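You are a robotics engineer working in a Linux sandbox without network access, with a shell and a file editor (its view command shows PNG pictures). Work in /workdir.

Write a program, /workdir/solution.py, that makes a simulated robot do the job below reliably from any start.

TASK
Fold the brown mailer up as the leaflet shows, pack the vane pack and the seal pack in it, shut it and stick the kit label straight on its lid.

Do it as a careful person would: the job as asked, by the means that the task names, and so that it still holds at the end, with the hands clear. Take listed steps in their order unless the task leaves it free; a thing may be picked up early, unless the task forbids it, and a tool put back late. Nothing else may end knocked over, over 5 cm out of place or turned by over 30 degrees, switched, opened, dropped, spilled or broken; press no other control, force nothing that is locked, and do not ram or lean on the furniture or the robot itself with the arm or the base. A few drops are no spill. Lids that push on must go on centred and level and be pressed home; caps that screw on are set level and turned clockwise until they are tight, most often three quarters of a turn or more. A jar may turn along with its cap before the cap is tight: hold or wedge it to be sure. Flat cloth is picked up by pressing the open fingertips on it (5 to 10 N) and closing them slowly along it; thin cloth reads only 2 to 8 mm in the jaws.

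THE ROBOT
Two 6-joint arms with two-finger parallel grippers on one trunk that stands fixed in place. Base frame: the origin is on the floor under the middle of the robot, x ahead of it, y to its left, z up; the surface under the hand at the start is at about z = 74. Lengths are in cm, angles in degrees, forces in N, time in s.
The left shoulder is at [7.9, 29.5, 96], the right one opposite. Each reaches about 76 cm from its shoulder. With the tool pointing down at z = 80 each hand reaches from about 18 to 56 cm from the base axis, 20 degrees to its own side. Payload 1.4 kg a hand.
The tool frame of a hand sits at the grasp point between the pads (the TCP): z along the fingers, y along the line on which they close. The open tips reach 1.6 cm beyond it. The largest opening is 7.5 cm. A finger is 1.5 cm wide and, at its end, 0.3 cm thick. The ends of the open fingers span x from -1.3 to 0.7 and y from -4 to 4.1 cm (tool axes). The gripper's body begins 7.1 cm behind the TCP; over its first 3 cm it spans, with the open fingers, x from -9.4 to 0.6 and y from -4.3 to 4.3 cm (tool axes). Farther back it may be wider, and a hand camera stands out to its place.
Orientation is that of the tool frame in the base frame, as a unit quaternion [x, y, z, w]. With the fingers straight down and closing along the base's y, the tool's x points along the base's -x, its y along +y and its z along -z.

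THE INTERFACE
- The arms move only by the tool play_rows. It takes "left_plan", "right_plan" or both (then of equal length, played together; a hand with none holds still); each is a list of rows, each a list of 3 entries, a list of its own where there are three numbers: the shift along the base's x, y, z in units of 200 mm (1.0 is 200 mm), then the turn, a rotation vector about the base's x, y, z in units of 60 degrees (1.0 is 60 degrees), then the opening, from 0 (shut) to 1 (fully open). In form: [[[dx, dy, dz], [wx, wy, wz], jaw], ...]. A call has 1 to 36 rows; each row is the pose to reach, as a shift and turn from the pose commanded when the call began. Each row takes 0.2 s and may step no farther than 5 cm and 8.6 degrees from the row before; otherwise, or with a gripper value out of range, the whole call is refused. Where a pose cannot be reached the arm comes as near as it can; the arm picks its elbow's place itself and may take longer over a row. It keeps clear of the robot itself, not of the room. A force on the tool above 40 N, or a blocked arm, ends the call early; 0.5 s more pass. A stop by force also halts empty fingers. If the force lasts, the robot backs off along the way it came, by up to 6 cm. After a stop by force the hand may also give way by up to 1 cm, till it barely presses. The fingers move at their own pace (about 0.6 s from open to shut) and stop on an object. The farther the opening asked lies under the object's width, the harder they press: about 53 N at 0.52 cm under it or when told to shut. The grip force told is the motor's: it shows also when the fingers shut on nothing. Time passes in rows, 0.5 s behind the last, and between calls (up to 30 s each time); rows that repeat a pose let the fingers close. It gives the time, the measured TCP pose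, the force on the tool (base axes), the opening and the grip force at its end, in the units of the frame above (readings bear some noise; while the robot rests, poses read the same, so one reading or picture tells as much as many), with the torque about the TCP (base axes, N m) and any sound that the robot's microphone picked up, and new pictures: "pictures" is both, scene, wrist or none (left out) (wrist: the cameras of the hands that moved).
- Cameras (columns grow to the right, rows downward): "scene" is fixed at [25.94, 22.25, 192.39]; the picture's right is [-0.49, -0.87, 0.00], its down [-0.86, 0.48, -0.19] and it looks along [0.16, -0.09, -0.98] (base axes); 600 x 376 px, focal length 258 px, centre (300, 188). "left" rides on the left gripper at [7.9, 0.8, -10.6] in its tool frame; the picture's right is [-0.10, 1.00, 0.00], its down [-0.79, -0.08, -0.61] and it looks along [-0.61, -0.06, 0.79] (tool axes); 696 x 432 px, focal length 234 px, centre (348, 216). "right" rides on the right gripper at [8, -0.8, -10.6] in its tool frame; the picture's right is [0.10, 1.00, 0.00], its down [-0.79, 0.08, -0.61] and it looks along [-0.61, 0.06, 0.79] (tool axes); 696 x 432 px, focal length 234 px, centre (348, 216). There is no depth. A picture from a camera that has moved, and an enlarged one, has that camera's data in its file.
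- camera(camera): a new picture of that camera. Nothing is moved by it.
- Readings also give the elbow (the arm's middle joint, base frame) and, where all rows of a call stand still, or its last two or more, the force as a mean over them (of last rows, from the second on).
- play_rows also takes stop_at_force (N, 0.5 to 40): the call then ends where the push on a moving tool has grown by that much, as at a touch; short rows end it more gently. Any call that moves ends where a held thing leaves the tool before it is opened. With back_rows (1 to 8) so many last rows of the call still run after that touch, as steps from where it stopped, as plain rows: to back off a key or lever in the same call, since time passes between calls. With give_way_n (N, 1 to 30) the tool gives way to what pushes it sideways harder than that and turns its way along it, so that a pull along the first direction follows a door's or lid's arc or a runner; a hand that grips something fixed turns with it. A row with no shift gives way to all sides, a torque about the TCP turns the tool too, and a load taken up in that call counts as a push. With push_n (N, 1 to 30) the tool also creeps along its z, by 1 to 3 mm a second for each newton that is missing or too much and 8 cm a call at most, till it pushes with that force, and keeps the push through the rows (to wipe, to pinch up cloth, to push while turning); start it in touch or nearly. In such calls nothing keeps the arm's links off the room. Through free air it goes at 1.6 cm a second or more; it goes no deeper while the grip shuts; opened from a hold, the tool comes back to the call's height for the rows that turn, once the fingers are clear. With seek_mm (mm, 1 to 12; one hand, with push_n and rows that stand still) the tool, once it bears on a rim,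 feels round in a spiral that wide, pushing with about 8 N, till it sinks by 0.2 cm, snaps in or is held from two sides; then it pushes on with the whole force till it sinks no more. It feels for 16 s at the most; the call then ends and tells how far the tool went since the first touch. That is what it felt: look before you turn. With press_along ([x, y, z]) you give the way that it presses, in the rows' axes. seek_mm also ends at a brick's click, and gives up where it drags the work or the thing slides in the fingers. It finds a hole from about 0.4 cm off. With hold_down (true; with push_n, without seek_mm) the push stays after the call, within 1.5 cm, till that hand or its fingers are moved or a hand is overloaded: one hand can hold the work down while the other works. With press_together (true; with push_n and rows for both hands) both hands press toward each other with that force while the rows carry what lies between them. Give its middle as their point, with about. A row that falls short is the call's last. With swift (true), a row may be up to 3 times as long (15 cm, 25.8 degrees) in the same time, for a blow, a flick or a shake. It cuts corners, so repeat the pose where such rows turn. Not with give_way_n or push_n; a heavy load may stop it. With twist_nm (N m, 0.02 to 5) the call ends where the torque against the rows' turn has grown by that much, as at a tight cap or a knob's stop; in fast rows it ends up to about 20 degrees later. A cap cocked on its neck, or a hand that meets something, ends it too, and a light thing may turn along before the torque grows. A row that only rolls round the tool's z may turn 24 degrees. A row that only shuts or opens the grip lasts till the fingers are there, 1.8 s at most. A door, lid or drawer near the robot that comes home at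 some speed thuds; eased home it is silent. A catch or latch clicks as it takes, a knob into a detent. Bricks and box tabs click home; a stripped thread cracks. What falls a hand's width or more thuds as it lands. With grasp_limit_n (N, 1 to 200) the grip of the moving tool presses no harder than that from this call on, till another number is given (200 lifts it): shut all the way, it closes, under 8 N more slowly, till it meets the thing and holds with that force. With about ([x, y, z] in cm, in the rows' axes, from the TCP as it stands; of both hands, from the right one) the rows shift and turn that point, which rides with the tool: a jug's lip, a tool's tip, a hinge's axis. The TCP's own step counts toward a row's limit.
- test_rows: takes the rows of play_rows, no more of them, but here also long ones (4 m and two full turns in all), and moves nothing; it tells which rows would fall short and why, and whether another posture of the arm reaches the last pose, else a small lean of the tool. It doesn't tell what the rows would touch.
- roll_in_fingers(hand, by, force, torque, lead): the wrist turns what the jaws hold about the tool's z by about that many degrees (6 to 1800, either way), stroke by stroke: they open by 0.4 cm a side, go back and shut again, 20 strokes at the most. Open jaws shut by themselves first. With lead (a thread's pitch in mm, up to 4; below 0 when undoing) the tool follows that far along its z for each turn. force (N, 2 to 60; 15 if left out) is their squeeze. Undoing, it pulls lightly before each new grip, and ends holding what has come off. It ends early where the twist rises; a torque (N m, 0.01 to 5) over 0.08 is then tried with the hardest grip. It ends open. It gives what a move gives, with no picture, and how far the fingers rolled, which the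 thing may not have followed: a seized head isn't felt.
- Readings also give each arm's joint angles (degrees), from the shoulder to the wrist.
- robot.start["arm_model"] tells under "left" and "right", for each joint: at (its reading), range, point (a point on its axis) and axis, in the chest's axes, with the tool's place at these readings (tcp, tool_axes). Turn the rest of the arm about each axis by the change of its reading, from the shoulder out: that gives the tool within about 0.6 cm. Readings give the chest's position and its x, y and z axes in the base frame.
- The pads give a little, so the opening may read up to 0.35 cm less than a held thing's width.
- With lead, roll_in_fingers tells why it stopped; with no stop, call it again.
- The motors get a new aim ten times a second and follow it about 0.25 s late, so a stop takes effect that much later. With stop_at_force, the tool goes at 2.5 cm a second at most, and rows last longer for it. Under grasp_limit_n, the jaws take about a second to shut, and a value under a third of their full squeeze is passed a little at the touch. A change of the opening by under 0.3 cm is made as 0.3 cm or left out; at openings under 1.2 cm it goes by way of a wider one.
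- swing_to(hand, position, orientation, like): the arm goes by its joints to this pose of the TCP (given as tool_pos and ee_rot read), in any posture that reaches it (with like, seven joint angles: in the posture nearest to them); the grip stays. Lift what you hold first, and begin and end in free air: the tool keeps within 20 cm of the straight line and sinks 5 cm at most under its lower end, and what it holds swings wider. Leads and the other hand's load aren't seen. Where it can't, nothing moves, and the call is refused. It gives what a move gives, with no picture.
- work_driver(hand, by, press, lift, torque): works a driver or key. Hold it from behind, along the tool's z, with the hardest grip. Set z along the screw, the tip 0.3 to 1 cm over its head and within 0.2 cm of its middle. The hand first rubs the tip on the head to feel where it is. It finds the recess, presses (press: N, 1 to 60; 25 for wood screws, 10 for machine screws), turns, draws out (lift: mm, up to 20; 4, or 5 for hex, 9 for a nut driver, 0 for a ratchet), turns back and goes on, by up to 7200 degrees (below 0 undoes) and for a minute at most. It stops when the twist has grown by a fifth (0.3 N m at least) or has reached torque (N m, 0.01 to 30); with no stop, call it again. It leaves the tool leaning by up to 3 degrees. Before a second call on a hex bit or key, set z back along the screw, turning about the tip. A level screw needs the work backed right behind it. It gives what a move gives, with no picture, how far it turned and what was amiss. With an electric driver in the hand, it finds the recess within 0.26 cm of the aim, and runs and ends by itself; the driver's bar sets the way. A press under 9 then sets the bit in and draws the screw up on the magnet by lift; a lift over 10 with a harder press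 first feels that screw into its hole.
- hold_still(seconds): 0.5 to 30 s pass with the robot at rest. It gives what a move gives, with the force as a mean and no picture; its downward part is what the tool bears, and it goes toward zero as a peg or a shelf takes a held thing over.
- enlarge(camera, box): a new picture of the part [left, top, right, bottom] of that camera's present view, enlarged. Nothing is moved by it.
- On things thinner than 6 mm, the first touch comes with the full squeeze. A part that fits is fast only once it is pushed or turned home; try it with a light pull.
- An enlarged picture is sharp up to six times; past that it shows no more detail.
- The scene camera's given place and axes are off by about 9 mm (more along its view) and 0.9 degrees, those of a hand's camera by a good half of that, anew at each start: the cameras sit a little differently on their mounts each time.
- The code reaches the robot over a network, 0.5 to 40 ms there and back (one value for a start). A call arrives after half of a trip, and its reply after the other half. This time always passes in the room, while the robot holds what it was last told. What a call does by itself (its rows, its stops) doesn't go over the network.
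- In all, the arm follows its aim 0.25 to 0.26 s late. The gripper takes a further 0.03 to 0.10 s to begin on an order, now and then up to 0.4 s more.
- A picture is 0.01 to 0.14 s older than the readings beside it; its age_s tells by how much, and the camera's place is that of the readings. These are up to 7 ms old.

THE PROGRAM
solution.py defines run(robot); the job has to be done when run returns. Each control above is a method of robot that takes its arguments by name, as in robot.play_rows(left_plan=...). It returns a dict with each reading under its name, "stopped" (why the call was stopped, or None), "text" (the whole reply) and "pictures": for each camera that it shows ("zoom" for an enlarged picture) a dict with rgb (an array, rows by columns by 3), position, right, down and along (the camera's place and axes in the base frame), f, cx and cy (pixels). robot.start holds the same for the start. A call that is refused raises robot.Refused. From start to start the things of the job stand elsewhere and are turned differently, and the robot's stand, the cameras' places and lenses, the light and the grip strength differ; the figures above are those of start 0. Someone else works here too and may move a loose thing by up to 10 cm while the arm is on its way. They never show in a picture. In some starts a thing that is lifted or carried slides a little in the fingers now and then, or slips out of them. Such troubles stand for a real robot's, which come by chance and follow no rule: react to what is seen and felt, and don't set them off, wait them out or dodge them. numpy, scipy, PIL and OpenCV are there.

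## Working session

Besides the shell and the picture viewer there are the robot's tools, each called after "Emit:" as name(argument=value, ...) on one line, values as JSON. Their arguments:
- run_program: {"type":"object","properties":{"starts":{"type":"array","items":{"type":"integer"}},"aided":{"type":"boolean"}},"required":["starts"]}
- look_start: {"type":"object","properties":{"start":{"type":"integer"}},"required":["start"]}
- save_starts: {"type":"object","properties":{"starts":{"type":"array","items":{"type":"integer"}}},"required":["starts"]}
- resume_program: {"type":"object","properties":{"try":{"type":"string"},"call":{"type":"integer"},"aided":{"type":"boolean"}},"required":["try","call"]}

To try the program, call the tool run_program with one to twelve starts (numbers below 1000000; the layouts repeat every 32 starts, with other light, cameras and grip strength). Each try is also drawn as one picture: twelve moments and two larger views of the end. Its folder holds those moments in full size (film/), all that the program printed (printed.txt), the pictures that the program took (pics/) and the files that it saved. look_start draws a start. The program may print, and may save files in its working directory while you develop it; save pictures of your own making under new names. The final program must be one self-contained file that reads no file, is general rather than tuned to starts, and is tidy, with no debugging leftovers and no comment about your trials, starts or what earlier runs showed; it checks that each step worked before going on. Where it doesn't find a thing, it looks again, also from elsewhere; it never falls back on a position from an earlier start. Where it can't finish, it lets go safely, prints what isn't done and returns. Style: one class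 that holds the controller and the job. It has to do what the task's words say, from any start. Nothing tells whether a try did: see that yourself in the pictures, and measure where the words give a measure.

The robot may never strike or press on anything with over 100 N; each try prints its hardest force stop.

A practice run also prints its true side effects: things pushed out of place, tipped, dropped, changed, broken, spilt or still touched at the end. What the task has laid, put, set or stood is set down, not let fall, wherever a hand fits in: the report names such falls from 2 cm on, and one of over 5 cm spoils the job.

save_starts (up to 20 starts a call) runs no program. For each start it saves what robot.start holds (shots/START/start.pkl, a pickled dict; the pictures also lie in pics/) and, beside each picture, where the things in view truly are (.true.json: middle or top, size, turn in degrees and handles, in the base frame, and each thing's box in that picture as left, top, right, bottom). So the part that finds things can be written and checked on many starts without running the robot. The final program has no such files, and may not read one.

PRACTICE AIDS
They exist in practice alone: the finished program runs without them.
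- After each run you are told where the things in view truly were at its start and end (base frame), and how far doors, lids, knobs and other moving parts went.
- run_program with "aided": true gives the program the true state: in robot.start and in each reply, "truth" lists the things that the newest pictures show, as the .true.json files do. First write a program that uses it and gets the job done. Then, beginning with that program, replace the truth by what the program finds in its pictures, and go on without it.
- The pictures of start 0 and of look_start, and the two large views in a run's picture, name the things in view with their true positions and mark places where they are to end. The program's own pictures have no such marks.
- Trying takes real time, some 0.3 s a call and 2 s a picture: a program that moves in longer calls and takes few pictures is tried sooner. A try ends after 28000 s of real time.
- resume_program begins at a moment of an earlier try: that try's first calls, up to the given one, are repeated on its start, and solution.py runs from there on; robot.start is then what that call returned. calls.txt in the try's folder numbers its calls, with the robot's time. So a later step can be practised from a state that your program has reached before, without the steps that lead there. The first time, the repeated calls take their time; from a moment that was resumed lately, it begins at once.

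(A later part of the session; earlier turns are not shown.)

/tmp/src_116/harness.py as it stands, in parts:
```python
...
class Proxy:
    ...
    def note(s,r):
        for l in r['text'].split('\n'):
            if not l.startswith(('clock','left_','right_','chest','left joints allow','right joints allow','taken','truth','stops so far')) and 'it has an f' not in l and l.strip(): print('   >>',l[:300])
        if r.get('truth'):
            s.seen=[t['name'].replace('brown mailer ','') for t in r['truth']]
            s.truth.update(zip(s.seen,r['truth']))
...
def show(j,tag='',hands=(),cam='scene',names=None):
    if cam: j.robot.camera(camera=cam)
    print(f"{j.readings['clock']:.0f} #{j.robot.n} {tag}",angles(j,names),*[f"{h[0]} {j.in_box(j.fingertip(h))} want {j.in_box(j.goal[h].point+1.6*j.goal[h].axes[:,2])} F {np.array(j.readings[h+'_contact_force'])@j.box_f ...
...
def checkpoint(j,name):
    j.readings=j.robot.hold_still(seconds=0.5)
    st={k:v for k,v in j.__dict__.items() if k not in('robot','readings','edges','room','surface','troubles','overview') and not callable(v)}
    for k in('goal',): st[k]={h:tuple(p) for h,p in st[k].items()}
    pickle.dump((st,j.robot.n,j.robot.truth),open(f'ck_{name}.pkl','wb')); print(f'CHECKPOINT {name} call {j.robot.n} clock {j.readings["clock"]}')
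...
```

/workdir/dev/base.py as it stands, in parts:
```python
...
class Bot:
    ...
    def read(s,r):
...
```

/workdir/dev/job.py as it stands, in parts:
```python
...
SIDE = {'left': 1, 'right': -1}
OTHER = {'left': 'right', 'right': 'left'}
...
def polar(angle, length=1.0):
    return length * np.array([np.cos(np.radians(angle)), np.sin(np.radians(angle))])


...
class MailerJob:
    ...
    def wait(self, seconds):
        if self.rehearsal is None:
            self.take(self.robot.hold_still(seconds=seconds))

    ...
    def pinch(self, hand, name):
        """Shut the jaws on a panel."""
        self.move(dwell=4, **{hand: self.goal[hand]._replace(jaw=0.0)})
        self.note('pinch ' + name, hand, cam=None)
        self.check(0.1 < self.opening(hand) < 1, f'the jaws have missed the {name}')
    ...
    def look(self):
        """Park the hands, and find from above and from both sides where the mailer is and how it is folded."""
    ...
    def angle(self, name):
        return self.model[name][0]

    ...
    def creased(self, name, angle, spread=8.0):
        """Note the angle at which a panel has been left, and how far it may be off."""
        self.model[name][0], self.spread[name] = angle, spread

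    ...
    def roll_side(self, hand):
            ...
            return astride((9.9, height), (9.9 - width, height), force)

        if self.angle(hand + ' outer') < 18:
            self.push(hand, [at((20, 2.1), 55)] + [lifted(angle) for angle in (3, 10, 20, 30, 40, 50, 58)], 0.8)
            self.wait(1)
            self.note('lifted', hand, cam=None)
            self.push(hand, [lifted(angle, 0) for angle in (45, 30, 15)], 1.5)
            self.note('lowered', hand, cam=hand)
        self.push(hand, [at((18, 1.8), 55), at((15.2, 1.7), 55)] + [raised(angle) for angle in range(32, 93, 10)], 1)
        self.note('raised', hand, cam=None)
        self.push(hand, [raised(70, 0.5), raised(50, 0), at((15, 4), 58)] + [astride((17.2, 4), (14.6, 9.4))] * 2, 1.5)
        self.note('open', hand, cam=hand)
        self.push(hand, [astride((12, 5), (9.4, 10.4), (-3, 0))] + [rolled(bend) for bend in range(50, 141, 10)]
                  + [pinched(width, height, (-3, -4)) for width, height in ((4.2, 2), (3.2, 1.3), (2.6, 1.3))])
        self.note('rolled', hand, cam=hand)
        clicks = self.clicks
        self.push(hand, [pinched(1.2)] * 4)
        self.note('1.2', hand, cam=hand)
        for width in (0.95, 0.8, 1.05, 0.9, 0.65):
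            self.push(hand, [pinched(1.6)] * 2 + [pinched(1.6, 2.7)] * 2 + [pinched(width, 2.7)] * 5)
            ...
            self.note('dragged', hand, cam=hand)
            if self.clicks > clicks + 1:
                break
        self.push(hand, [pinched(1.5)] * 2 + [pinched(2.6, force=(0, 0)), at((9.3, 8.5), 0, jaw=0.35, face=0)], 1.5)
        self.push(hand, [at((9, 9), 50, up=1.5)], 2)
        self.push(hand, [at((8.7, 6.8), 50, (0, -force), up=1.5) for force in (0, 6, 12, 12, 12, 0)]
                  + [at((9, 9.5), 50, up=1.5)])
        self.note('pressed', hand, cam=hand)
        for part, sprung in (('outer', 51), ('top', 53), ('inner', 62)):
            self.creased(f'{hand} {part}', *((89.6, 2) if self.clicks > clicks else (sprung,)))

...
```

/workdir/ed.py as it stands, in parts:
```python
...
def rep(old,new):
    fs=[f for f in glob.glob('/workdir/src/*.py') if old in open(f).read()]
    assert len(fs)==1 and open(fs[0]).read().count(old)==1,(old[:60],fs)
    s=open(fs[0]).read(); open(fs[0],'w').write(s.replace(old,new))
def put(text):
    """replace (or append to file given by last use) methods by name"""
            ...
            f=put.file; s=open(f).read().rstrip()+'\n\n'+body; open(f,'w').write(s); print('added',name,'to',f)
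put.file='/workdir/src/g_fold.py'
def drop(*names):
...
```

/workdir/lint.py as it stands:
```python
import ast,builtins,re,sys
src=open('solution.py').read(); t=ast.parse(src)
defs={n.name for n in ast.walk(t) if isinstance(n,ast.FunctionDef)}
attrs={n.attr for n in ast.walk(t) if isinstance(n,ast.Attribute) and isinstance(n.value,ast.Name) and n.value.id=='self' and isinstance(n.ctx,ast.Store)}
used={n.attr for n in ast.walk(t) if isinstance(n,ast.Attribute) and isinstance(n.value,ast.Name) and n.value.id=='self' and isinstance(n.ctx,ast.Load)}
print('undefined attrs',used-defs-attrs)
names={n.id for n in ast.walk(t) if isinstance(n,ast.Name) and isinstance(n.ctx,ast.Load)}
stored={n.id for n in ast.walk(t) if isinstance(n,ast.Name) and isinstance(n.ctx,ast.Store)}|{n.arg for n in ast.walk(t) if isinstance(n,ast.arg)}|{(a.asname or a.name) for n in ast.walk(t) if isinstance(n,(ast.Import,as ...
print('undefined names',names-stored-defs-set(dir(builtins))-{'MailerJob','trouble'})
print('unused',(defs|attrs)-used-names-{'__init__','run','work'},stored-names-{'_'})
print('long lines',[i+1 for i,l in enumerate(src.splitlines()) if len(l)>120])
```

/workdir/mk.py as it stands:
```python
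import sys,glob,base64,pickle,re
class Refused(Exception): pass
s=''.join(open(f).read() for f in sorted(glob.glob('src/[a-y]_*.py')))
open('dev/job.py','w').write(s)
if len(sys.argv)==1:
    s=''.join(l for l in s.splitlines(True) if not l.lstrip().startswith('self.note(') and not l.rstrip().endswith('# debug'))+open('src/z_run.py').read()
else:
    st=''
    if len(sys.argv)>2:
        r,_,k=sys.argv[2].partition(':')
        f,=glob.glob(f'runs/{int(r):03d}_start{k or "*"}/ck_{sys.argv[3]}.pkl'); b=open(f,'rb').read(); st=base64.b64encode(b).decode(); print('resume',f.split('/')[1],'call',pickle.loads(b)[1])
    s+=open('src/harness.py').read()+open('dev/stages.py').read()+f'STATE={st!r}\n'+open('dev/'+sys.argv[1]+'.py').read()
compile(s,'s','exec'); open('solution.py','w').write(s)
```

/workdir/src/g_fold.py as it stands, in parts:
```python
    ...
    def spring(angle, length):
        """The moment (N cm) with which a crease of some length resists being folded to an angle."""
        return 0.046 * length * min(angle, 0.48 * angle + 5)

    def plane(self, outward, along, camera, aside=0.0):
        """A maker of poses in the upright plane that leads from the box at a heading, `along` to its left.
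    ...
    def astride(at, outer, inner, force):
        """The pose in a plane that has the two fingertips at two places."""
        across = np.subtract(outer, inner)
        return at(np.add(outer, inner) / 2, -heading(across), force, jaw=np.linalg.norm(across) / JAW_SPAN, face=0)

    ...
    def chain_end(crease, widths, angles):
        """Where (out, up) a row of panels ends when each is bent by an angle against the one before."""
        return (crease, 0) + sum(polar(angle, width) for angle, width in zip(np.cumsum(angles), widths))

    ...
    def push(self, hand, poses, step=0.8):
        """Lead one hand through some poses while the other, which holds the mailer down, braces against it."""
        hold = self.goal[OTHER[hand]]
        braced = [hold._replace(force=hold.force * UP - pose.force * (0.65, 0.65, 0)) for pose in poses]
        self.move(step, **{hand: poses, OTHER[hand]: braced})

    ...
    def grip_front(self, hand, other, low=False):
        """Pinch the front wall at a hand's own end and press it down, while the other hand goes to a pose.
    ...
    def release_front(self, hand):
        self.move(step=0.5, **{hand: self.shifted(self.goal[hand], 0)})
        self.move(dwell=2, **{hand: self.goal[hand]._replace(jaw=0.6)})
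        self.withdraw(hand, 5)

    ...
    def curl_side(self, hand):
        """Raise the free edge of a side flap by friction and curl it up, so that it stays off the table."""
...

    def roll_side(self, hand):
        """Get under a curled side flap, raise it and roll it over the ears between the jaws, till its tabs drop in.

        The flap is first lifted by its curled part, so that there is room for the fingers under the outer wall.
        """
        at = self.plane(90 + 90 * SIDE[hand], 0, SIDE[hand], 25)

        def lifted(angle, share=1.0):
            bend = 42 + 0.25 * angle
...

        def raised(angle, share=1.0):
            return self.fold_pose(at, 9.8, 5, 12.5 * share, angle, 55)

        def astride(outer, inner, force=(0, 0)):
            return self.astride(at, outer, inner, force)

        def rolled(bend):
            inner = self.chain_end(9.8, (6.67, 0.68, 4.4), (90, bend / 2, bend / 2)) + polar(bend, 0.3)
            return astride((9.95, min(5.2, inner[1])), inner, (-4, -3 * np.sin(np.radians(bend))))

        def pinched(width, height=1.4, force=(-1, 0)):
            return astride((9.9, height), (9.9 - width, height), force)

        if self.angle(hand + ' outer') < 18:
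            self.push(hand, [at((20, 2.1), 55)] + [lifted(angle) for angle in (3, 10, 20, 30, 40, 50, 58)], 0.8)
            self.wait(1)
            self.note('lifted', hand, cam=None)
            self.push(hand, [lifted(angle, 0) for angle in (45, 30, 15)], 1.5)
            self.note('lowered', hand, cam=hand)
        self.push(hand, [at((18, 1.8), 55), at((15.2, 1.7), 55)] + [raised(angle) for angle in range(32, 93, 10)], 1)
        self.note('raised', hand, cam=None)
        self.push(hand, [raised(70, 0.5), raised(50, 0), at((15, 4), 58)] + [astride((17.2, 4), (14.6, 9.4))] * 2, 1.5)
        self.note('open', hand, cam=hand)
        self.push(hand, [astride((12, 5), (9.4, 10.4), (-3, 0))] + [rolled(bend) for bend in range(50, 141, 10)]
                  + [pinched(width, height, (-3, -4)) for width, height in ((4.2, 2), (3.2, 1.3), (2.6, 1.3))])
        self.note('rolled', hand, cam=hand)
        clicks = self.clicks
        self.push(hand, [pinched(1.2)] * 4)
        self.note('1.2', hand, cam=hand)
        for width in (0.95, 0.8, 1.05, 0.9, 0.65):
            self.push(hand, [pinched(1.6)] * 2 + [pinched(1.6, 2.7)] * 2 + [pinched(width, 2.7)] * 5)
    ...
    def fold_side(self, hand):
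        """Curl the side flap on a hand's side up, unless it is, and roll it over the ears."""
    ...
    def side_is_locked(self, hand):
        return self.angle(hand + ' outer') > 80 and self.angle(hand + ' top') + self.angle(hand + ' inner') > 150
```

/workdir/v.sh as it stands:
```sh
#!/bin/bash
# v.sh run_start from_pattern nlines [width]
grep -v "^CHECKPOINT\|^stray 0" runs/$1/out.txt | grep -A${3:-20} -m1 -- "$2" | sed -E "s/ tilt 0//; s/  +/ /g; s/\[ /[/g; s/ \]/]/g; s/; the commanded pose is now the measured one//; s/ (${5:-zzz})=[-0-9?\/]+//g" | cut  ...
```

```bash
cd /workdir; ./v.sh 119_start42 "" 40 170 "back" 
```

```text
596 #332 pinch front lo=0 lt=0 li=-0 box [45.0, 0.3] -78.0 r [5.02 -6.23 4.36] want [5. -6.15 4.4] F [-0.18 -0.88 0.6] w 0.26
604 #338 caught lo=0 lt=0 li=0 box [45.0, 0.3] -78.0 l [-23.38 -0.14 0.04] want [-23.6 0. 0.23] F [-8.68 -2.01 0.7] w 0.0
607 #340 47 lo=14 lt=15 li=14 box [45.1, 0.2] -79.0 l [-21.42 0.12 6.24] want [-21.3 -0. 6.66] F [0.63 7.12 -1.4] w 0.0
615 #344 curled lo=2 lt=42 li=0 box [45.1, 0.2] -79.0 l [-23.36 0.14 2.19] want [-23.17 0. 2.05] F [-0.49 0.61 4.2] w 0.0
616 #346 over 40 lo=2 lt=42 li=0 box [45.1, 0.2] -79.0 l [-19.96 0.15 2.67] want [-19.95 0. 2.57] F [-0.77 3.73 -4.6] w 0.0
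618 #348 over 60 lo=8 lt=49 li=2 box [45.1, 0.2] -79.0 l [-18.61 0.12 4.35] want [-18.84 -0. 3.99] F [-0.03 1.33 -1.9] w 0.0
619 #350 over 80 lo=14 lt=69 li=5 box [45.1, 0.2] -79.0 l [-16.56 0.01 5.89] want [-17.42 0. 5.02] F [-3.1 -0.19 -6.] w 0.0
620 #352 over 100 lo=14 lt=90 li=8 box [45.1, 0.2] -79.0 l [-15.03 0.04 5.59] want [-16.03 0. 4.85] F [-2.76 1.99 -0.3] w 0.0
621 #354 over 120 lo=10 lt=115 li=8 box [45.0, 0.2] -79.0 l [-13.85 -0.05 4.43] want [-14.7 -0. 4.17] F [-1.86 1.4 0.5] w 0.0
622 #356 over 135 lo=2 lt=136 li=7 box [45.0, 0.2] -79.0 l [-13.26 -0.51 3.07] want [-13.84 0. 3.37] F [-2.3 -0.25 2.3] w 0.0
627 #358 held lo=2 lt=136 li=7 box [45.0, 0.2] -79.0 l [-13.24 -0.53 3.06] want [-13.84 0. 3.37] F [-1.51 -0.41 1.5] w 0.0
629 #360 released lo=3 lt=79 li=1 box [45.0, 0.2] -79.0 l [-21.27 0.05 2.13] want [-21.17 0. 2.05] F [-0.55 -0.7 2.] w 0.0
632 #363 lift 3 lo=3 lt=79 li=1 box [45.0, 0.2] -79.0 l [-17.53 -0.1 2.49] want [-17.5 0. 2.45] F [-0.42 -1.04 2.8] w 0.0
633 #365 lift 10 lo=4 lt=79 li=1 box [45.0, 0.2] -79.0 l [-17. 0.19 3.65] want [-17.06 0. 3.36] F [-0.61 0.02 -1.7] w 0.0
634 #367 lift 20 lo=8 lt=88 li=2 box [45.0, 0.2] -79.0 l [-16.18 0.04 4.75] want [-16.24 0. 4.54] F [-1.04 0.42 -3.6] w 0.0
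635 #369 lift 30 lo=8 lt=98 li=3 box [45.0, 0.2] -79.0 l [-15.06 0.02 5.72] want [-15.23 0. 5.53] F [-1.8 1.18 -2.7] w 0.0
636 #371 lift 40 lo=8 lt=107 li=3 box [45.0, 0.2] -79.0 l [-13.82 -0.04 6.5] want [-14.06 0. 6.33] F [-1.73 0.05 -2.] w 0.0
637 #373 lift 50 lo=8 lt=114 li=4 box [45.0, 0.2] -79.0 l [-12.61 -0.13 6.89] want [-12.79 -0. 6.89] F [-1.19 2.69 -5.1] w 0.0
638 #375 lowered lo=1 lt=90 li=2 box [45.0, 0.2] -79.0 l [-16.73 0.2 4.07] want [-16.68 -0. 3.97] F [0.2 0.98 1.3] w 0.0
real 81 cpu 4
```

```bash
cd /workdir; cp -r src /tmp/src_119; cat ed.py; cat > /tmp/e.py <<'E'
from ed import *
s=open('src/g_fold.py').read()
a=s.index("    def roll_side(self, hand):"); b=s.index("        def raised(angle, share=1.0):")
new='''    def stand_side(self, hand):
        """Over-fold a curled side flap at its upper crease, then pinch it and draw its outer wall upright.

        So the top strip will spring back less than the inner wall, which drives the tabs down into their slots.
        """
        at = self.plane(90 + 90 * SIDE[hand], 0, SIDE[hand], 25)

        def bent(angle, share=1.0):
            outer = np.interp(angle, (42, 80, 135), (2, 10, 4)) * share
            return at(self.chain_end(9.8, (6.67, 4.2), (outer, angle - outer)) + polar(angle - 90, 0.15),
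                      np.interp(angle, (80, 135), (55, 35)),
                      polar(angle + 90, share * np.interp(angle, (42, 80), (0, 0.8)) * self.spring(angle, 11.7) / 4.2))

        def drawn(outer, share=1.0, jaw=0.0, radius=3.2):
            slope = 72 + 0.22 * outer
            return at(self.chain_end(9.8, (6.67, radius), (outer, slope - outer)), 90 - slope,
                      polar(outer + 90, share * np.interp(outer, (0, 15, 40, 90), (0, 4, 3, 4))), jaw=jaw, face=0)

        self.push(hand, [bent(angle) for angle in range(40, 126, 12)])
        self.wait(4)
        self.note('over', hand, cam=hand)
        self.push(hand, [bent(angle, (angle - 60) / 90) for angle in range(110, 59, -25)] + [at((22, 5), 45)], 1.5)
        self.push(hand, [drawn(2, 0, 0.5, radius) for radius in (9, 3.2)], 2)
        self.note('astride', hand, cam=hand)
        self.pinch(hand, hand + ' flap')
        self.push(hand, [drawn(outer) for outer in range(10, 91, 10)], 1)
        self.wait(1)
        self.note('drawn', hand, cam=hand)
        self.push(hand, [drawn(70, 0.5), drawn(50, 0)] + [drawn(50, 0, 0.4)] * 3 + [drawn(50, 0, 0.4, 8.5)], 1.5)
        self.push(hand, [at((20, 11), 35, jaw=0.4, face=0), at((18.5, 7), 60, jaw=0.75, face=0)], 2)
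        self.note('stood', hand, cam=hand)

    def roll_side(self, hand):
        """Raise a side flap and roll it over the ears between the jaws, till its tabs drop in."""
        at = self.plane(90 + 90 * SIDE[hand], 0, SIDE[hand], 25)

'''
s=s[:a]+new+s[b:]
a=s.index("        if self.angle(hand + ' outer') < 18:"); b=s.index("        self.note('open', hand, cam=hand)")
s=s[:a]+'''        if self.angle(hand + ' outer') < 18:
            self.stand_side(hand)
        else:
            self.push(hand, [at((18, 1.8), 55), at((15.2, 1.7), 55)] + [raised(angle) for angle in range(32, 93, 10)]
                      + [raised(70, 0.5), raised(50, 0), at((15, 4), 58)], 1)
        self.push(hand, [astride((17.2, 4), (14.6, 9.4))] * 2, 1.5)
'''+s[b:]
open('src/g_fold.py','w').write(s)
E
PYTHONPATH=. python /tmp/e.py; cat > dev/x25.py <<'E'
NM=['left outer','left top','left inner','back']
def experiment(j):
    hand='left'
    j.note=lambda t,*h,**k: j.rehearsal is None and show(j,t,h,cam='left',names=NM)
    sq=j.square_back_wall
    at = j.plane(90 + 90 * SIDE[hand], 0, SIDE[hand], 12)
    j.grip_front(OTHER[hand], at((24.5, 4), -5))
    j.curl_side(hand); j.roll_side(hand); j.release_front('right')
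    j.look(); j.__dict__.pop('pictures',0); print({n:round(j.angle(n)) for n in NM}); checkpoint(j,'first')
    if not j.side_is_locked(hand): j.fold_side(hand)
E
python mk.py x25 117:42 look12
```

```text
import glob
def rep(old,new):
    fs=[f for f in glob.glob('/workdir/src/*.py') if old in open(f).read()]
    assert len(fs)==1 and open(fs[0]).read().count(old)==1,(old[:60],fs)
    s=open(fs[0]).read(); open(fs[0],'w').write(s.replace(old,new))
def put(text):
    """replace (or append to file given by last use) methods by name"""
    import re
    for m in re.finditer(r'(?ms)^((?:    @staticmethod\n)?    def (\w+)\(.*?)(?=^    @staticmethod|^    def |\Z)',text):
        body,name=m.group(1).rstrip()+'\n',m.group(2)
        for f in sorted(glob.glob('/workdir/src/[a-y]_*.py')):
            s=open(f).read(); k=re.search(r'(?ms)^(?:    @staticmethod\n)?    def '+name+r'\(.*?\n(?=\n    @staticmethod|\n    def |\n+    # ---|\n*\Z)',s)
            if k: open(f,'w').write(s[:k.start()]+body+s[k.end():]); break
        else:
            f=put.file; s=open(f).read().rstrip()+'\n\n'+body; open(f,'w').write(s); print('added',name,'to',f)
put.file='/workdir/src/g_fold.py'
def drop(*names):
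    import re
    for name in names:
        for f in sorted(glob.glob('/workdir/src/[a-y]_*.py')):
            s=open(f).read(); k=re.search(r'(?ms)^(?:    @staticmethod\n)?    def '+name+r'\(.*?\n(?=\n    @staticmethod|\n    def |\n+    # ---|\n*\Z)',s)
            if k: open(f,'w').write(s[:k.start()].rstrip('\n')+'\n'+s[k.end():]); break
        else: print('no',name)
resume 117_start42 call 324
```

Emit:
resume_program(try="117_start42", call=324, aided=true)

```text
start 42: the program ran to its end; ended at 700 s after 76 calls; force stops 0; side effects: none; picture: runs/120_start42/film.png
truly, at the start (base frame, cm): brown mailer middle [46.4, -2.4, 74.1], turned 102.0 degrees; vane pack middle [33.3, 27.0, 74.9], turned 134.0 degrees; brown mailer inside top [46.0, -2.5, 74.3], turned 102.0 degrees; seal pack middle [59.0, 37.4, 74.8], turned -146.0 degrees; kit label middle [51.3, -32.4, 81.5], turned -91.0 degrees; brown mailer right back ear middle [34.7, 7.5, 74.1], turned to 0.0 degrees (shut 90.0, open 0.0); brown mailer right lid wing middle [25.7, 4.4, 74.1], turned to 0.0 degrees (shut 90.0, open 0.0); brown mailer right inner wall middle [42.0, 17.3, 74.1], turned to 0.0 degrees (shut 90.0, open 0.0); brown mailer right wall top middle [42.8, 13.9, 74.1], turned to 0.0 degrees (shut 90.0, open 0.0); brown mailer right outer wall middle [43.6, 10.4, 74.1], turned to 0.0 degrees (shut 90.0, open 0.0); label feeder middle [54.6, -32.4, 77.7], turned -91.0 degrees; brown mailer back wall middle [37.2, -4.5, 74.1], turned to -0.0 degrees (shut 90.0, open 0.0); brown mailer lid middle [28.2, -6.5, 74.1], turned to -0.0 degrees (shut 90.0, open 0.0); brown mailer right front ear middle [52.8, 11.5, 74.1], turned to -0.0 degrees (shut 90.0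, open 0.0); brown mailer tuck flap middle [19.5, -8.4, 74.1], turned to -0.0 degrees (shut 90.0, open 0.0); brown mailer left inner wall middle [50.8, -22.2, 74.1], turned to 0.0 degrees (shut 90.0, open 0.0)
truly, at the end (base frame, cm): brown mailer middle [45.0, 0.1, 74.1], turned -79.0 degrees; vane pack middle [40.0, 54.3, 74.9], turned -179.0 degrees; brown mailer inside top [45.4, 0.2, 74.3], turned -79.0 degrees; seal pack middle [28.2, 54.7, 74.8], turned -180.0 degrees; kit label middle [51.3, -32.4, 81.5], turned -91.0 degrees; label feeder middle [54.6, -32.4, 77.7], turned -91.0 degrees; brown mailer right front ear middle [40.0, -13.0, 77.3], turned to -31.5 degrees (shut 90.0, open 0.0); brown mailer right inner wall middle [49.1, -19.7, 74.2], turned to -0.0 degrees (shut 90.0, open 0.0); brown mailer left lid wing middle [49.3, 12.4, 86.7], turned to 0.1 degrees (shut 90.0, open 0.0); brown mailer right wall top middle [48.4, -16.2, 74.2], turned to 0.1 degrees (shut 90.0, open 0.0); brown mailer left wall top middle [43.1, 9.5, 80.7], turned to 81.5 degrees (shut 90.0, open 0.0); brown mailer left outer wall middle [43.1, 9.8, 77.4], turned to 89.6 degrees (shut 90.0, open 0.0); brown mailer left inner wall middle [43.2, 9.1, 77.6], turned to 97.8 degrees (shut 90.0, open 0.0); brown mailer right outer wall middle [47.6, -12.7, 74.2], turned to 0.4 degrees (shut 90.0, open 0.0); brown mailer right lid wing middle [53.7, -9.4, 86.7], turned to 0.1 degrees (shut 90.0, open 0.0)
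truly, parts that move: brown mailer right back ear turns from 90 (shut) to 0 (open) degrees: 0 at the start, -21.4 to 0 on the way, -21.4 at the end; brown mailer right lid wing turns from 90 (shut) to 0 (open) degrees: 0 at the start, 0 to 0.1 on the way, 0.1 at the end; brown mailer right inner wall turns from 90 (shut) to 0 (open) degrees: 0 at the start, 0 to 0 on the way, -0 at the end; brown mailer right wall top turns from 90 (shut) to 0 (open) degrees: 0 at the start, 0 to 0.2 on the way, 0.1 at the end; brown mailer right outer wall turns from 90 (shut) to 0 (open) degrees: 0 at the start, 0 to 0.4 on the way, 0.4 at the end; brown mailer back wall turns from 90 (shut) to 0 (open) degrees: -0 at the start, -0 to 88 on the way, 88 at the end; brown mailer lid turns from 90 (shut) to 0 (open) degrees: -0 at the start, -0.2 to -0 on the way, -0.2 at the end; brown mailer right front ear turns from 90 (shut) to 0 (open) degrees: -0 at the start, -31.6 to -0 on the way, -31.5 at the end
```

```bash
cd /workdir; ./v.sh 120_start42 "curled" 50 170 "zz" | grep -v "left the tool" | sed 's/box \[[^]]*\] -[0-9.]*//'
```

```text
615 #344 curled lo=3 lt=41 li=0 back=76  l [-23.25 -0.02 2.09] want [-23.17 0. 2.05] F [-1.04 0.93 2.4] w 0.0
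624 #347 over lo=10 lt=119 li=8 back=76  l [-13.97 -0.09 4.06] want [-14.45 0. 3.98] F [-2.45 -0.01 0.] w 0.0
628 #350 astride lo=4 lt=67 li=1 back=76  l [-17.44 -0.02 3.35] want [-17.43 -0. 3.28] F [-0.1 0.53 1.5] w 3.77
630 #352 pinch left flap lo=4 lt=68 li=1 back=76  l [-17.33 0.01 3.36] want [-17.43 -0. 3.28] F [-1.79 -1.27 1.2] w 0.22
635 #355 drawn lo=90 lt=8 li=-6 back=76?  tilt 1 l [-9.45 0.15 9.75] want [-9.7 -0. 9.87] F [-4.41 0.39 -1.5] w 0.22
640 #358 stood lo=46 lt=30 li=-1 back=76  l [-18.46 0.02 6.95] want [-18.5 0. 7.] F [-0.31 1.49 2.8] w 5.62
641 #360 open lo=48 lt=41 li=1 back=76  l [-15.93 0.02 6.72] want [-15.9 0. 6.7] F [-1.45 -0.62 1.2] w 6.03
649 #362 rolled lo=91 lt=45 li=106 back=79  l [-8.41 0.48 3.6] want [-8.6 -0. 1.3] F [-4.54 -3.26 13.5] w 2.77
651 #364 1.2 lo=90 lt=52 li=116 back=80  l [-9.23 0.66 3.64] want [-9.3 -0. 1.4] F [1.28 0.25 9.9] w 1.52
656 #368 0.95 lo=90 lt=60 li=120 back=82  l [-9.42 0.6 2.9] want [-9.42 -0. 2.7] F [0.52 2.55 -1.1] w 0.93
658 #370 dragged lo=90 lt=67 li=113 back=83  l [-9.49 0.26 1.33] want [-9.42 -0. 1.2] F [-1.77 -0.15 8.7] w 0.93
661 #372 0.8 lo=90 lt=69 li=111 back=83  tilt 1 l [-9.54 -0.07 2.2] want [-9.5 -0. 2.7] F [0.79 1.37 -3.5] w 0.93
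663 #374 dragged lo=90 lt=71 li=109 back=83  l [-9.54 -0.18 1.76] want [-9.5 -0. 1.2] F [-1.65 -0.07 12.8] w 0.93
666 #376 1.05 lo=90 lt=69 li=110 back=83  tilt 1 l [-9.36 0.02 2.5] want [-9.37 -0. 2.7] F [-1.47 -0.21 -2.7] w 1.04
668 #378 dragged lo=90 lt=72 li=108 back=83  l [-9.52 -0.68 0.45] want [-9.37 -0. 1.2] F [0.52 1.53 8.4] w 1.0
670 #380 0.9 lo=90 lt=73 li=107 back=84  tilt 1 l [-9.53 -0.34 2.46] want [-9.45 -0. 2.7] F [0.36 1.25 -0.9] w 0.96
673 #382 dragged lo=90 lt=77 li=103 back=84  l [-9.69 -0.96 0.45] want [-9.45 -0. 1.2] F [-4.62 -4.16 8.8] w 1.26
676 #384 0.65 lo=90 lt=75 li=105 back=84  tilt 1 l [-9.52 -0.3 2.48] want [-9.57 -0. 2.7] F [1.37 0.23 -0.8] w 0.89
677 #386 dragged lo=90 lt=75 li=106 back=84  l [-9.47 -0.46 2.13] want [-9.57 -0. 1.2] F [-2.21 -3.33 16.9] w 0.89
 >> heard: click, click
685 #390 pressed lo=90 lt=82 li=98 back=88  l [-7.87 -0.45 8.29] want [-8.25 0. 8.06] F [1.08 0.29 -3.3] w 0.0
{'left outer': 89, 'left top': 89, 'left inner': 90, 'back': 88}
real 171 cpu 6
```

```bash
cd /workdir; cat > /tmp/e.py <<'E'
from ed import *
put('''    def stand_side(self, hand):
        """Over-fold a curled side flap at its upper crease, then pinch it and draw its outer wall off the table.

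        So the top strip will spring back less than the inner wall, which drives the tabs down into their slots.
        """
        at = self.plane(90 + 90 * SIDE[hand], 0, SIDE[hand], 25)

        def bent(angle, share=1.0):
            outer = np.interp(angle, (42, 80, 135), (2, 10, 4)) * share
            return at(self.chain_end(9.8, (6.67, 4.2), (outer, angle - outer)) + polar(angle - 90, 0.15),
                      np.interp(angle, (80, 135), (55, 35)),
                      polar(angle + 90, share * np.interp(angle, (42, 80), (0, 0.8)) * self.spring(angle, 11.7) / 4.2))

        def drawn(outer, force=0.0, jaw=0.0, radius=3.2):
            top = 70 - 0.18 * outer
            return at(self.chain_end(9.8, (6.67, radius), (outer, top)), 90 - outer - top, polar(outer + 90, force),
                      jaw=jaw, face=0)

        self.push(hand, [bent(angle) for angle in range(40, 126, 12)])
        self.wait(4)
        self.note('over', hand, cam=hand)
        self.push(hand, [bent(angle, (angle - 60) / 90) for angle in range(110, 59, -25)] + [at((22, 5), 45)], 1.5)
        self.push(hand, [drawn(2, 0, 0.5, radius) for radius in (9, 3.2)], 2)
        self.note('astride', hand, cam=hand)
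        self.pinch(hand, hand + ' flap')
        self.push(hand, [drawn(outer, 3.5) for outer in range(15, 56, 10)], 1)
        self.wait(1)
        self.note('drawn', hand, cam=hand)
        self.push(hand, [drawn(40, 1.5), drawn(28)] + [drawn(28, 0, 0.4)] * 3 + [drawn(28, 0, 0.4, 8.5)], 1.5)
        self.push(hand, [at((20, 10), 25), at((21, 4), 55)], 2.5)
        self.note('stood', hand, cam=hand)
''')
rep('''        else:
            self.push(hand, [at((18, 1.8), 55), at((15.2, 1.7), 55)] + [raised(angle) for angle in range(32, 93, 10)]
                      + [raised(70, 0.5), raised(50, 0), at((15, 4), 58)], 1)
        self.push(hand, [astride((17.2, 4), (14.6, 9.4))] * 2, 1.5)
''','''        self.push(hand, [at((18, 1.8), 55), at((15.2, 1.7), 55)] + [raised(angle) for angle in range(32, 93, 10)], 1)
        self.note('raised', hand, cam=None)
        self.push(hand, [raised(70, 0.5), raised(50, 0), at((15, 4), 58)] + [astride((17.2, 4), (14.6, 9.4))] * 2, 1.5)
''')
E
PYTHONPATH=. python /tmp/e.py; python mk.py x25 117:42 look12
```

```text
resume 117_start42 call 324
```

Emit:
resume_program(try="117_start42", call=324, aided=true)

```text
start 42: the program ran to its end; ended at 689 s after 68 calls; force stops 0; side effects: none; picture: runs/121_start42/film.png
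truly, at the start (base frame, cm): brown mailer middle [46.4, -2.4, 74.1], turned 102.0 degrees; vane pack middle [33.3, 27.0, 74.9], turned 134.0 degrees; brown mailer inside top [46.0, -2.5, 74.3], turned 102.0 degrees; seal pack middle [59.0, 37.4, 74.8], turned -146.0 degrees; kit label middle [51.3, -32.4, 81.5], turned -91.0 degrees; brown mailer right back ear middle [34.7, 7.5, 74.1], turned to 0.0 degrees (shut 90.0, open 0.0); brown mailer right lid wing middle [25.7, 4.4, 74.1], turned to 0.0 degrees (shut 90.0, open 0.0); brown mailer right inner wall middle [42.0, 17.3, 74.1], turned to 0.0 degrees (shut 90.0, open 0.0); brown mailer right wall top middle [42.8, 13.9, 74.1], turned to 0.0 degrees (shut 90.0, open 0.0); brown mailer right outer wall middle [43.6, 10.4, 74.1], turned to 0.0 degrees (shut 90.0, open 0.0); label feeder middle [54.6, -32.4, 77.7], turned -91.0 degrees; brown mailer back wall middle [37.2, -4.5, 74.1], turned to -0.0 degrees (shut 90.0, open 0.0); brown mailer lid middle [28.2, -6.5, 74.1], turned to -0.0 degrees (shut 90.0, open 0.0); brown mailer right front ear middle [52.8, 11.5, 74.1], turned to -0.0 degrees (shut 90.0, open 0.0); brown mailer tuck flap middle [19.5, -8.4, 74.1], turned to -0.0 degrees (shut 90.0, open 0.0); brown mailer left inner wall middle [50.8, -22.2, 74.1], turned to 0.0 degrees (shut 90.0, open 0.0)
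truly, at the end (base frame, cm): brown mailer middle [45.0, 0.2, 74.1], turned -79.0 degrees; vane pack middle [40.0, 54.3, 74.9], turned -179.0 degrees; brown mailer inside top [45.4, 0.2, 74.3], turned -79.0 degrees; seal pack middle [28.2, 54.7, 74.8], turned -180.0 degrees; kit label middle [51.3, -32.4, 81.5], turned -91.0 degrees; label feeder middle [54.6, -32.4, 77.7], turned -91.0 degrees; brown mailer right front ear middle [39.8, -12.9, 77.3], turned to -31.6 degrees (shut 90.0, open 0.0); brown mailer right inner wall middle [48.9, -19.7, 74.2], turned to -0.0 degrees (shut 90.0, open 0.0); brown mailer left lid wing middle [49.4, 12.3, 86.7], turned to 0.1 degrees (shut 90.0, open 0.0); brown mailer right wall top middle [48.2, -16.2, 74.2], turned to 0.1 degrees (shut 90.0, open 0.0); brown mailer left wall top middle [43.2, 9.5, 80.6], turned to 94.1 degrees (shut 90.0, open 0.0); brown mailer left outer wall middle [43.2, 9.8, 77.4], turned to 89.6 degrees (shut 90.0, open 0.0); brown mailer right outer wall middle [47.5, -12.7, 74.2], turned to 0.1 degrees (shut 90.0, open 0.0); brown mailer left inner wall middle [43.3, 9.2, 77.4], turned to 86.2 degrees (shut 90.0, open 0.0); brown mailer right lid wing middle [53.6, -9.5, 86.7], turned to 0.1 degrees (shut 90.0, open 0.0)
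truly, parts that move: brown mailer right back ear turns from 90 (shut) to 0 (open) degrees: 0 at the start, -21.4 to 0 on the way, -21.4 at the end; brown mailer right lid wing turns from 90 (shut) to 0 (open) degrees: 0 at the start, 0 to 0.1 on the way, 0.1 at the end; brown mailer right inner wall turns from 90 (shut) to 0 (open) degrees: 0 at the start, 0 to 0 on the way, -0 at the end; brown mailer right wall top turns from 90 (shut) to 0 (open) degrees: 0 at the start, 0 to 0.2 on the way, 0.1 at the end; brown mailer right outer wall turns from 90 (shut) to 0 (open) degrees: 0 at the start, 0 to 0.2 on the way, 0.1 at the end; brown mailer back wall turns from 90 (shut) to 0 (open) degrees: -0 at the start, -0 to 88.2 on the way, 88.2 at the end; brown mailer lid turns from 90 (shut) to 0 (open) degrees: -0 at the start, -0.3 to -0 on the way, -0.3 at the end; brown mailer right front ear turns from 90 (shut) to 0 (open) degrees: -0 at the start, -31.6 to -0 on the way, -31.6 at the end
```

```bash
cd /workdir; ./v.sh 121_start42 "curled" 50 170 "zz" | grep -v "left the tool" | sed 's/box \[[^]]*\] -[0-9.]*//'
```

```text
615 #344 curled lo=2 lt=42 li=0 back=76  l [-23.2 0.04 2.05] want [-23.17 0. 2.05] F [-0.71 -0.98 2.5] w 0.0
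624 #347 over lo=10 lt=119 li=8 back=76  l [-13.93 0.05 4.09] want [-14.45 0. 3.98] F [-2.29 0.26 -0.5] w 0.0
628 #350 astride lo=3 lt=67 li=1 back=76  l [-17.38 0.05 3.33] want [-17.47 0. 3.27] F [-0.49 0.61 1.5] w 3.77
629 #352 pinch left flap lo=2 lt=68 li=1 back=76  l [-17.39 0.04 3.3] want [-17.47 0. 3.27] F [-0.04 0.31 0.7] w 0.22
634 #355 drawn lo=62 lt=54 li=-2 back=76  tilt 1 l [-11.5 0.31 8.86] want [-12.27 0. 8.36] F [-3.67 -1.5 -0.8] w 0.22
639 #358 stood lo=30 lt=62 li=-0 back=76  l [-21.15 0.17 3.79] want [-21.17 0. 3.75] F [-0.11 -3.04 3.9] w 0.0
642 #360 raised lo=90 lt=60 li=-0 back=77  l [-10.04 0.1 5.06] want [-9.95 -0. 4.91] F [-8.5 -1.13 3.] w 0.0
645 #362 open lo=43 lt=60 li=-0 back=77  l [-15.92 0.16 6.65] want [-15.9 0. 6.7] F [0.16 0.78 -0.9] w 5.99
652 #364 rolled lo=91 lt=44 li=105 back=78  l [-8.37 0.37 3.78] want [-8.6 -0. 1.3] F [-4.04 -4.79 15.6] w 2.77
654 #366 1.2 lo=90 lt=48 li=117 back=79  l [-9.12 0.51 3.82] want [-9.3 -0. 1.4] F [-6.47 -5.72 11.1] w 1.59
656 #368 0.95 lo=90 lt=54 li=117 back=81  l [-9.21 0.62 3.41] want [-9.42 -0. 2.7] F [-0.15 0.75 1.6] w 1.33
658 #370 dragged lo=90 lt=58 li=120 back=82  l [-9.39 0.34 1.4] want [-9.42 -0. 1.2] F [0.65 1.19 7.] w 1.0
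661 #372 0.8 lo=90 lt=67 li=113 back=83  tilt 1 l [-9.52 0.09 2.35] want [-9.5 -0. 2.7] F [0.36 0.74 -0.2] w 0.93
663 #374 dragged lo=90 lt=77 li=103 back=84  l [-9.51 -0.03 1.65] want [-9.5 -0. 1.2] F [-1.48 -1.23 11.6] w 0.93
 >> heard: click, click
666 #376 1.05 lo=90 lt=81 li=99 back=88  l [-9.5 -0.1 2.51] want [-9.37 -0. 2.7] F [0.81 1.47 -2.1] w 1.04
667 #378 dragged lo=90 lt=82 li=99 back=88  l [-9.61 -0.96 0.45] want [-9.37 -0. 1.2] F [-0.51 0.51 7.4] w 1.0
675 #382 pressed lo=90 lt=94 li=86 back=88  l [-8.09 0.02 8.11] want [-8.25 0. 8.06] F [0.45 0.72 -2.8] w 0.0
{'left outer': 90, 'left top': 90, 'left inner': 90, 'back': 88}
real 160 cpu 6
```

```bash
cd /workdir; cat > /tmp/e.py <<'E'
from ed import *
rep('''        self.push(hand, [drawn(2, 0, 0.5, radius) for radius in (9, 3.2)], 2)
''','''        self.creased(hand + ' top', 65)
        self.push(hand, [drawn(2, 0, 0.5, radius) for radius in (9, 3.2)], 2)
''')
rep('''        self.note('stood', hand, cam=hand)
''','''        self.note('stood', hand, cam=hand)
        self.creased(hand + ' outer', 30)
''')
rep("(('outer', 51), ('top', 53), ('inner', 62))","(('outer', 51), ('top', 58), ('inner', 65))")
E
PYTHONPATH=. python /tmp/e.py; cat m.sh ms.sh; python mk.py; python lint.py; time ./m.sh 1 8 | tail -5; ./ms.sh 1 8
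```

```text
#!/bin/bash
export OMP_NUM_THREADS=1 OPENBLAS_NUM_THREADS=1
echo $@ | tr ' ' '\n' | xargs -P 2 -I{} sh -c 'python dev/mock.py q {} > /tmp/mock_{}.txt 2>&1'
#!/bin/bash
for i in $@; do echo "$i: $(grep -E '^place' /tmp/mock_$i.txt | tr -d '[].' | tr -s ' ' | sed 's/place//' | tr '\n' '|') $(grep -E '^Trouble|^Not|Error' /tmp/mock_$i.txt | sort | uniq -c | cut -c1-150) $(tail -1 /tmp/mock_$i.txt)"; done
undefined attrs set()
undefined names set()
unused set() set()
long lines []
1:  37 8 6 21| 49 10 -78 23| 43 14 -84 21| 41 22 -90 22| 37 20 -72 -13| 43 5 -90 61| 37 4 -96 21| 39 2 -84 22| 39 6 -90 24| 43 15 -75 23|  start 1 clock 1054 calls 448
8:  39 6 12 09| 45 14 -78 21| 41 22 -90 22| 33 22 -72 -12| 41 4 -90 35| 35 4 -96 25| 37 4 -78 22| 39 8 -90 22| 43 11 -3 22|  start 8 clock 1053 calls 453
real	2m15.959s
user	3m54.280s
sys	0m18.283s
```

```bash
cd /workdir; cp -r src /tmp/src_122; python mk.py x22
```

```text
(no output)
```

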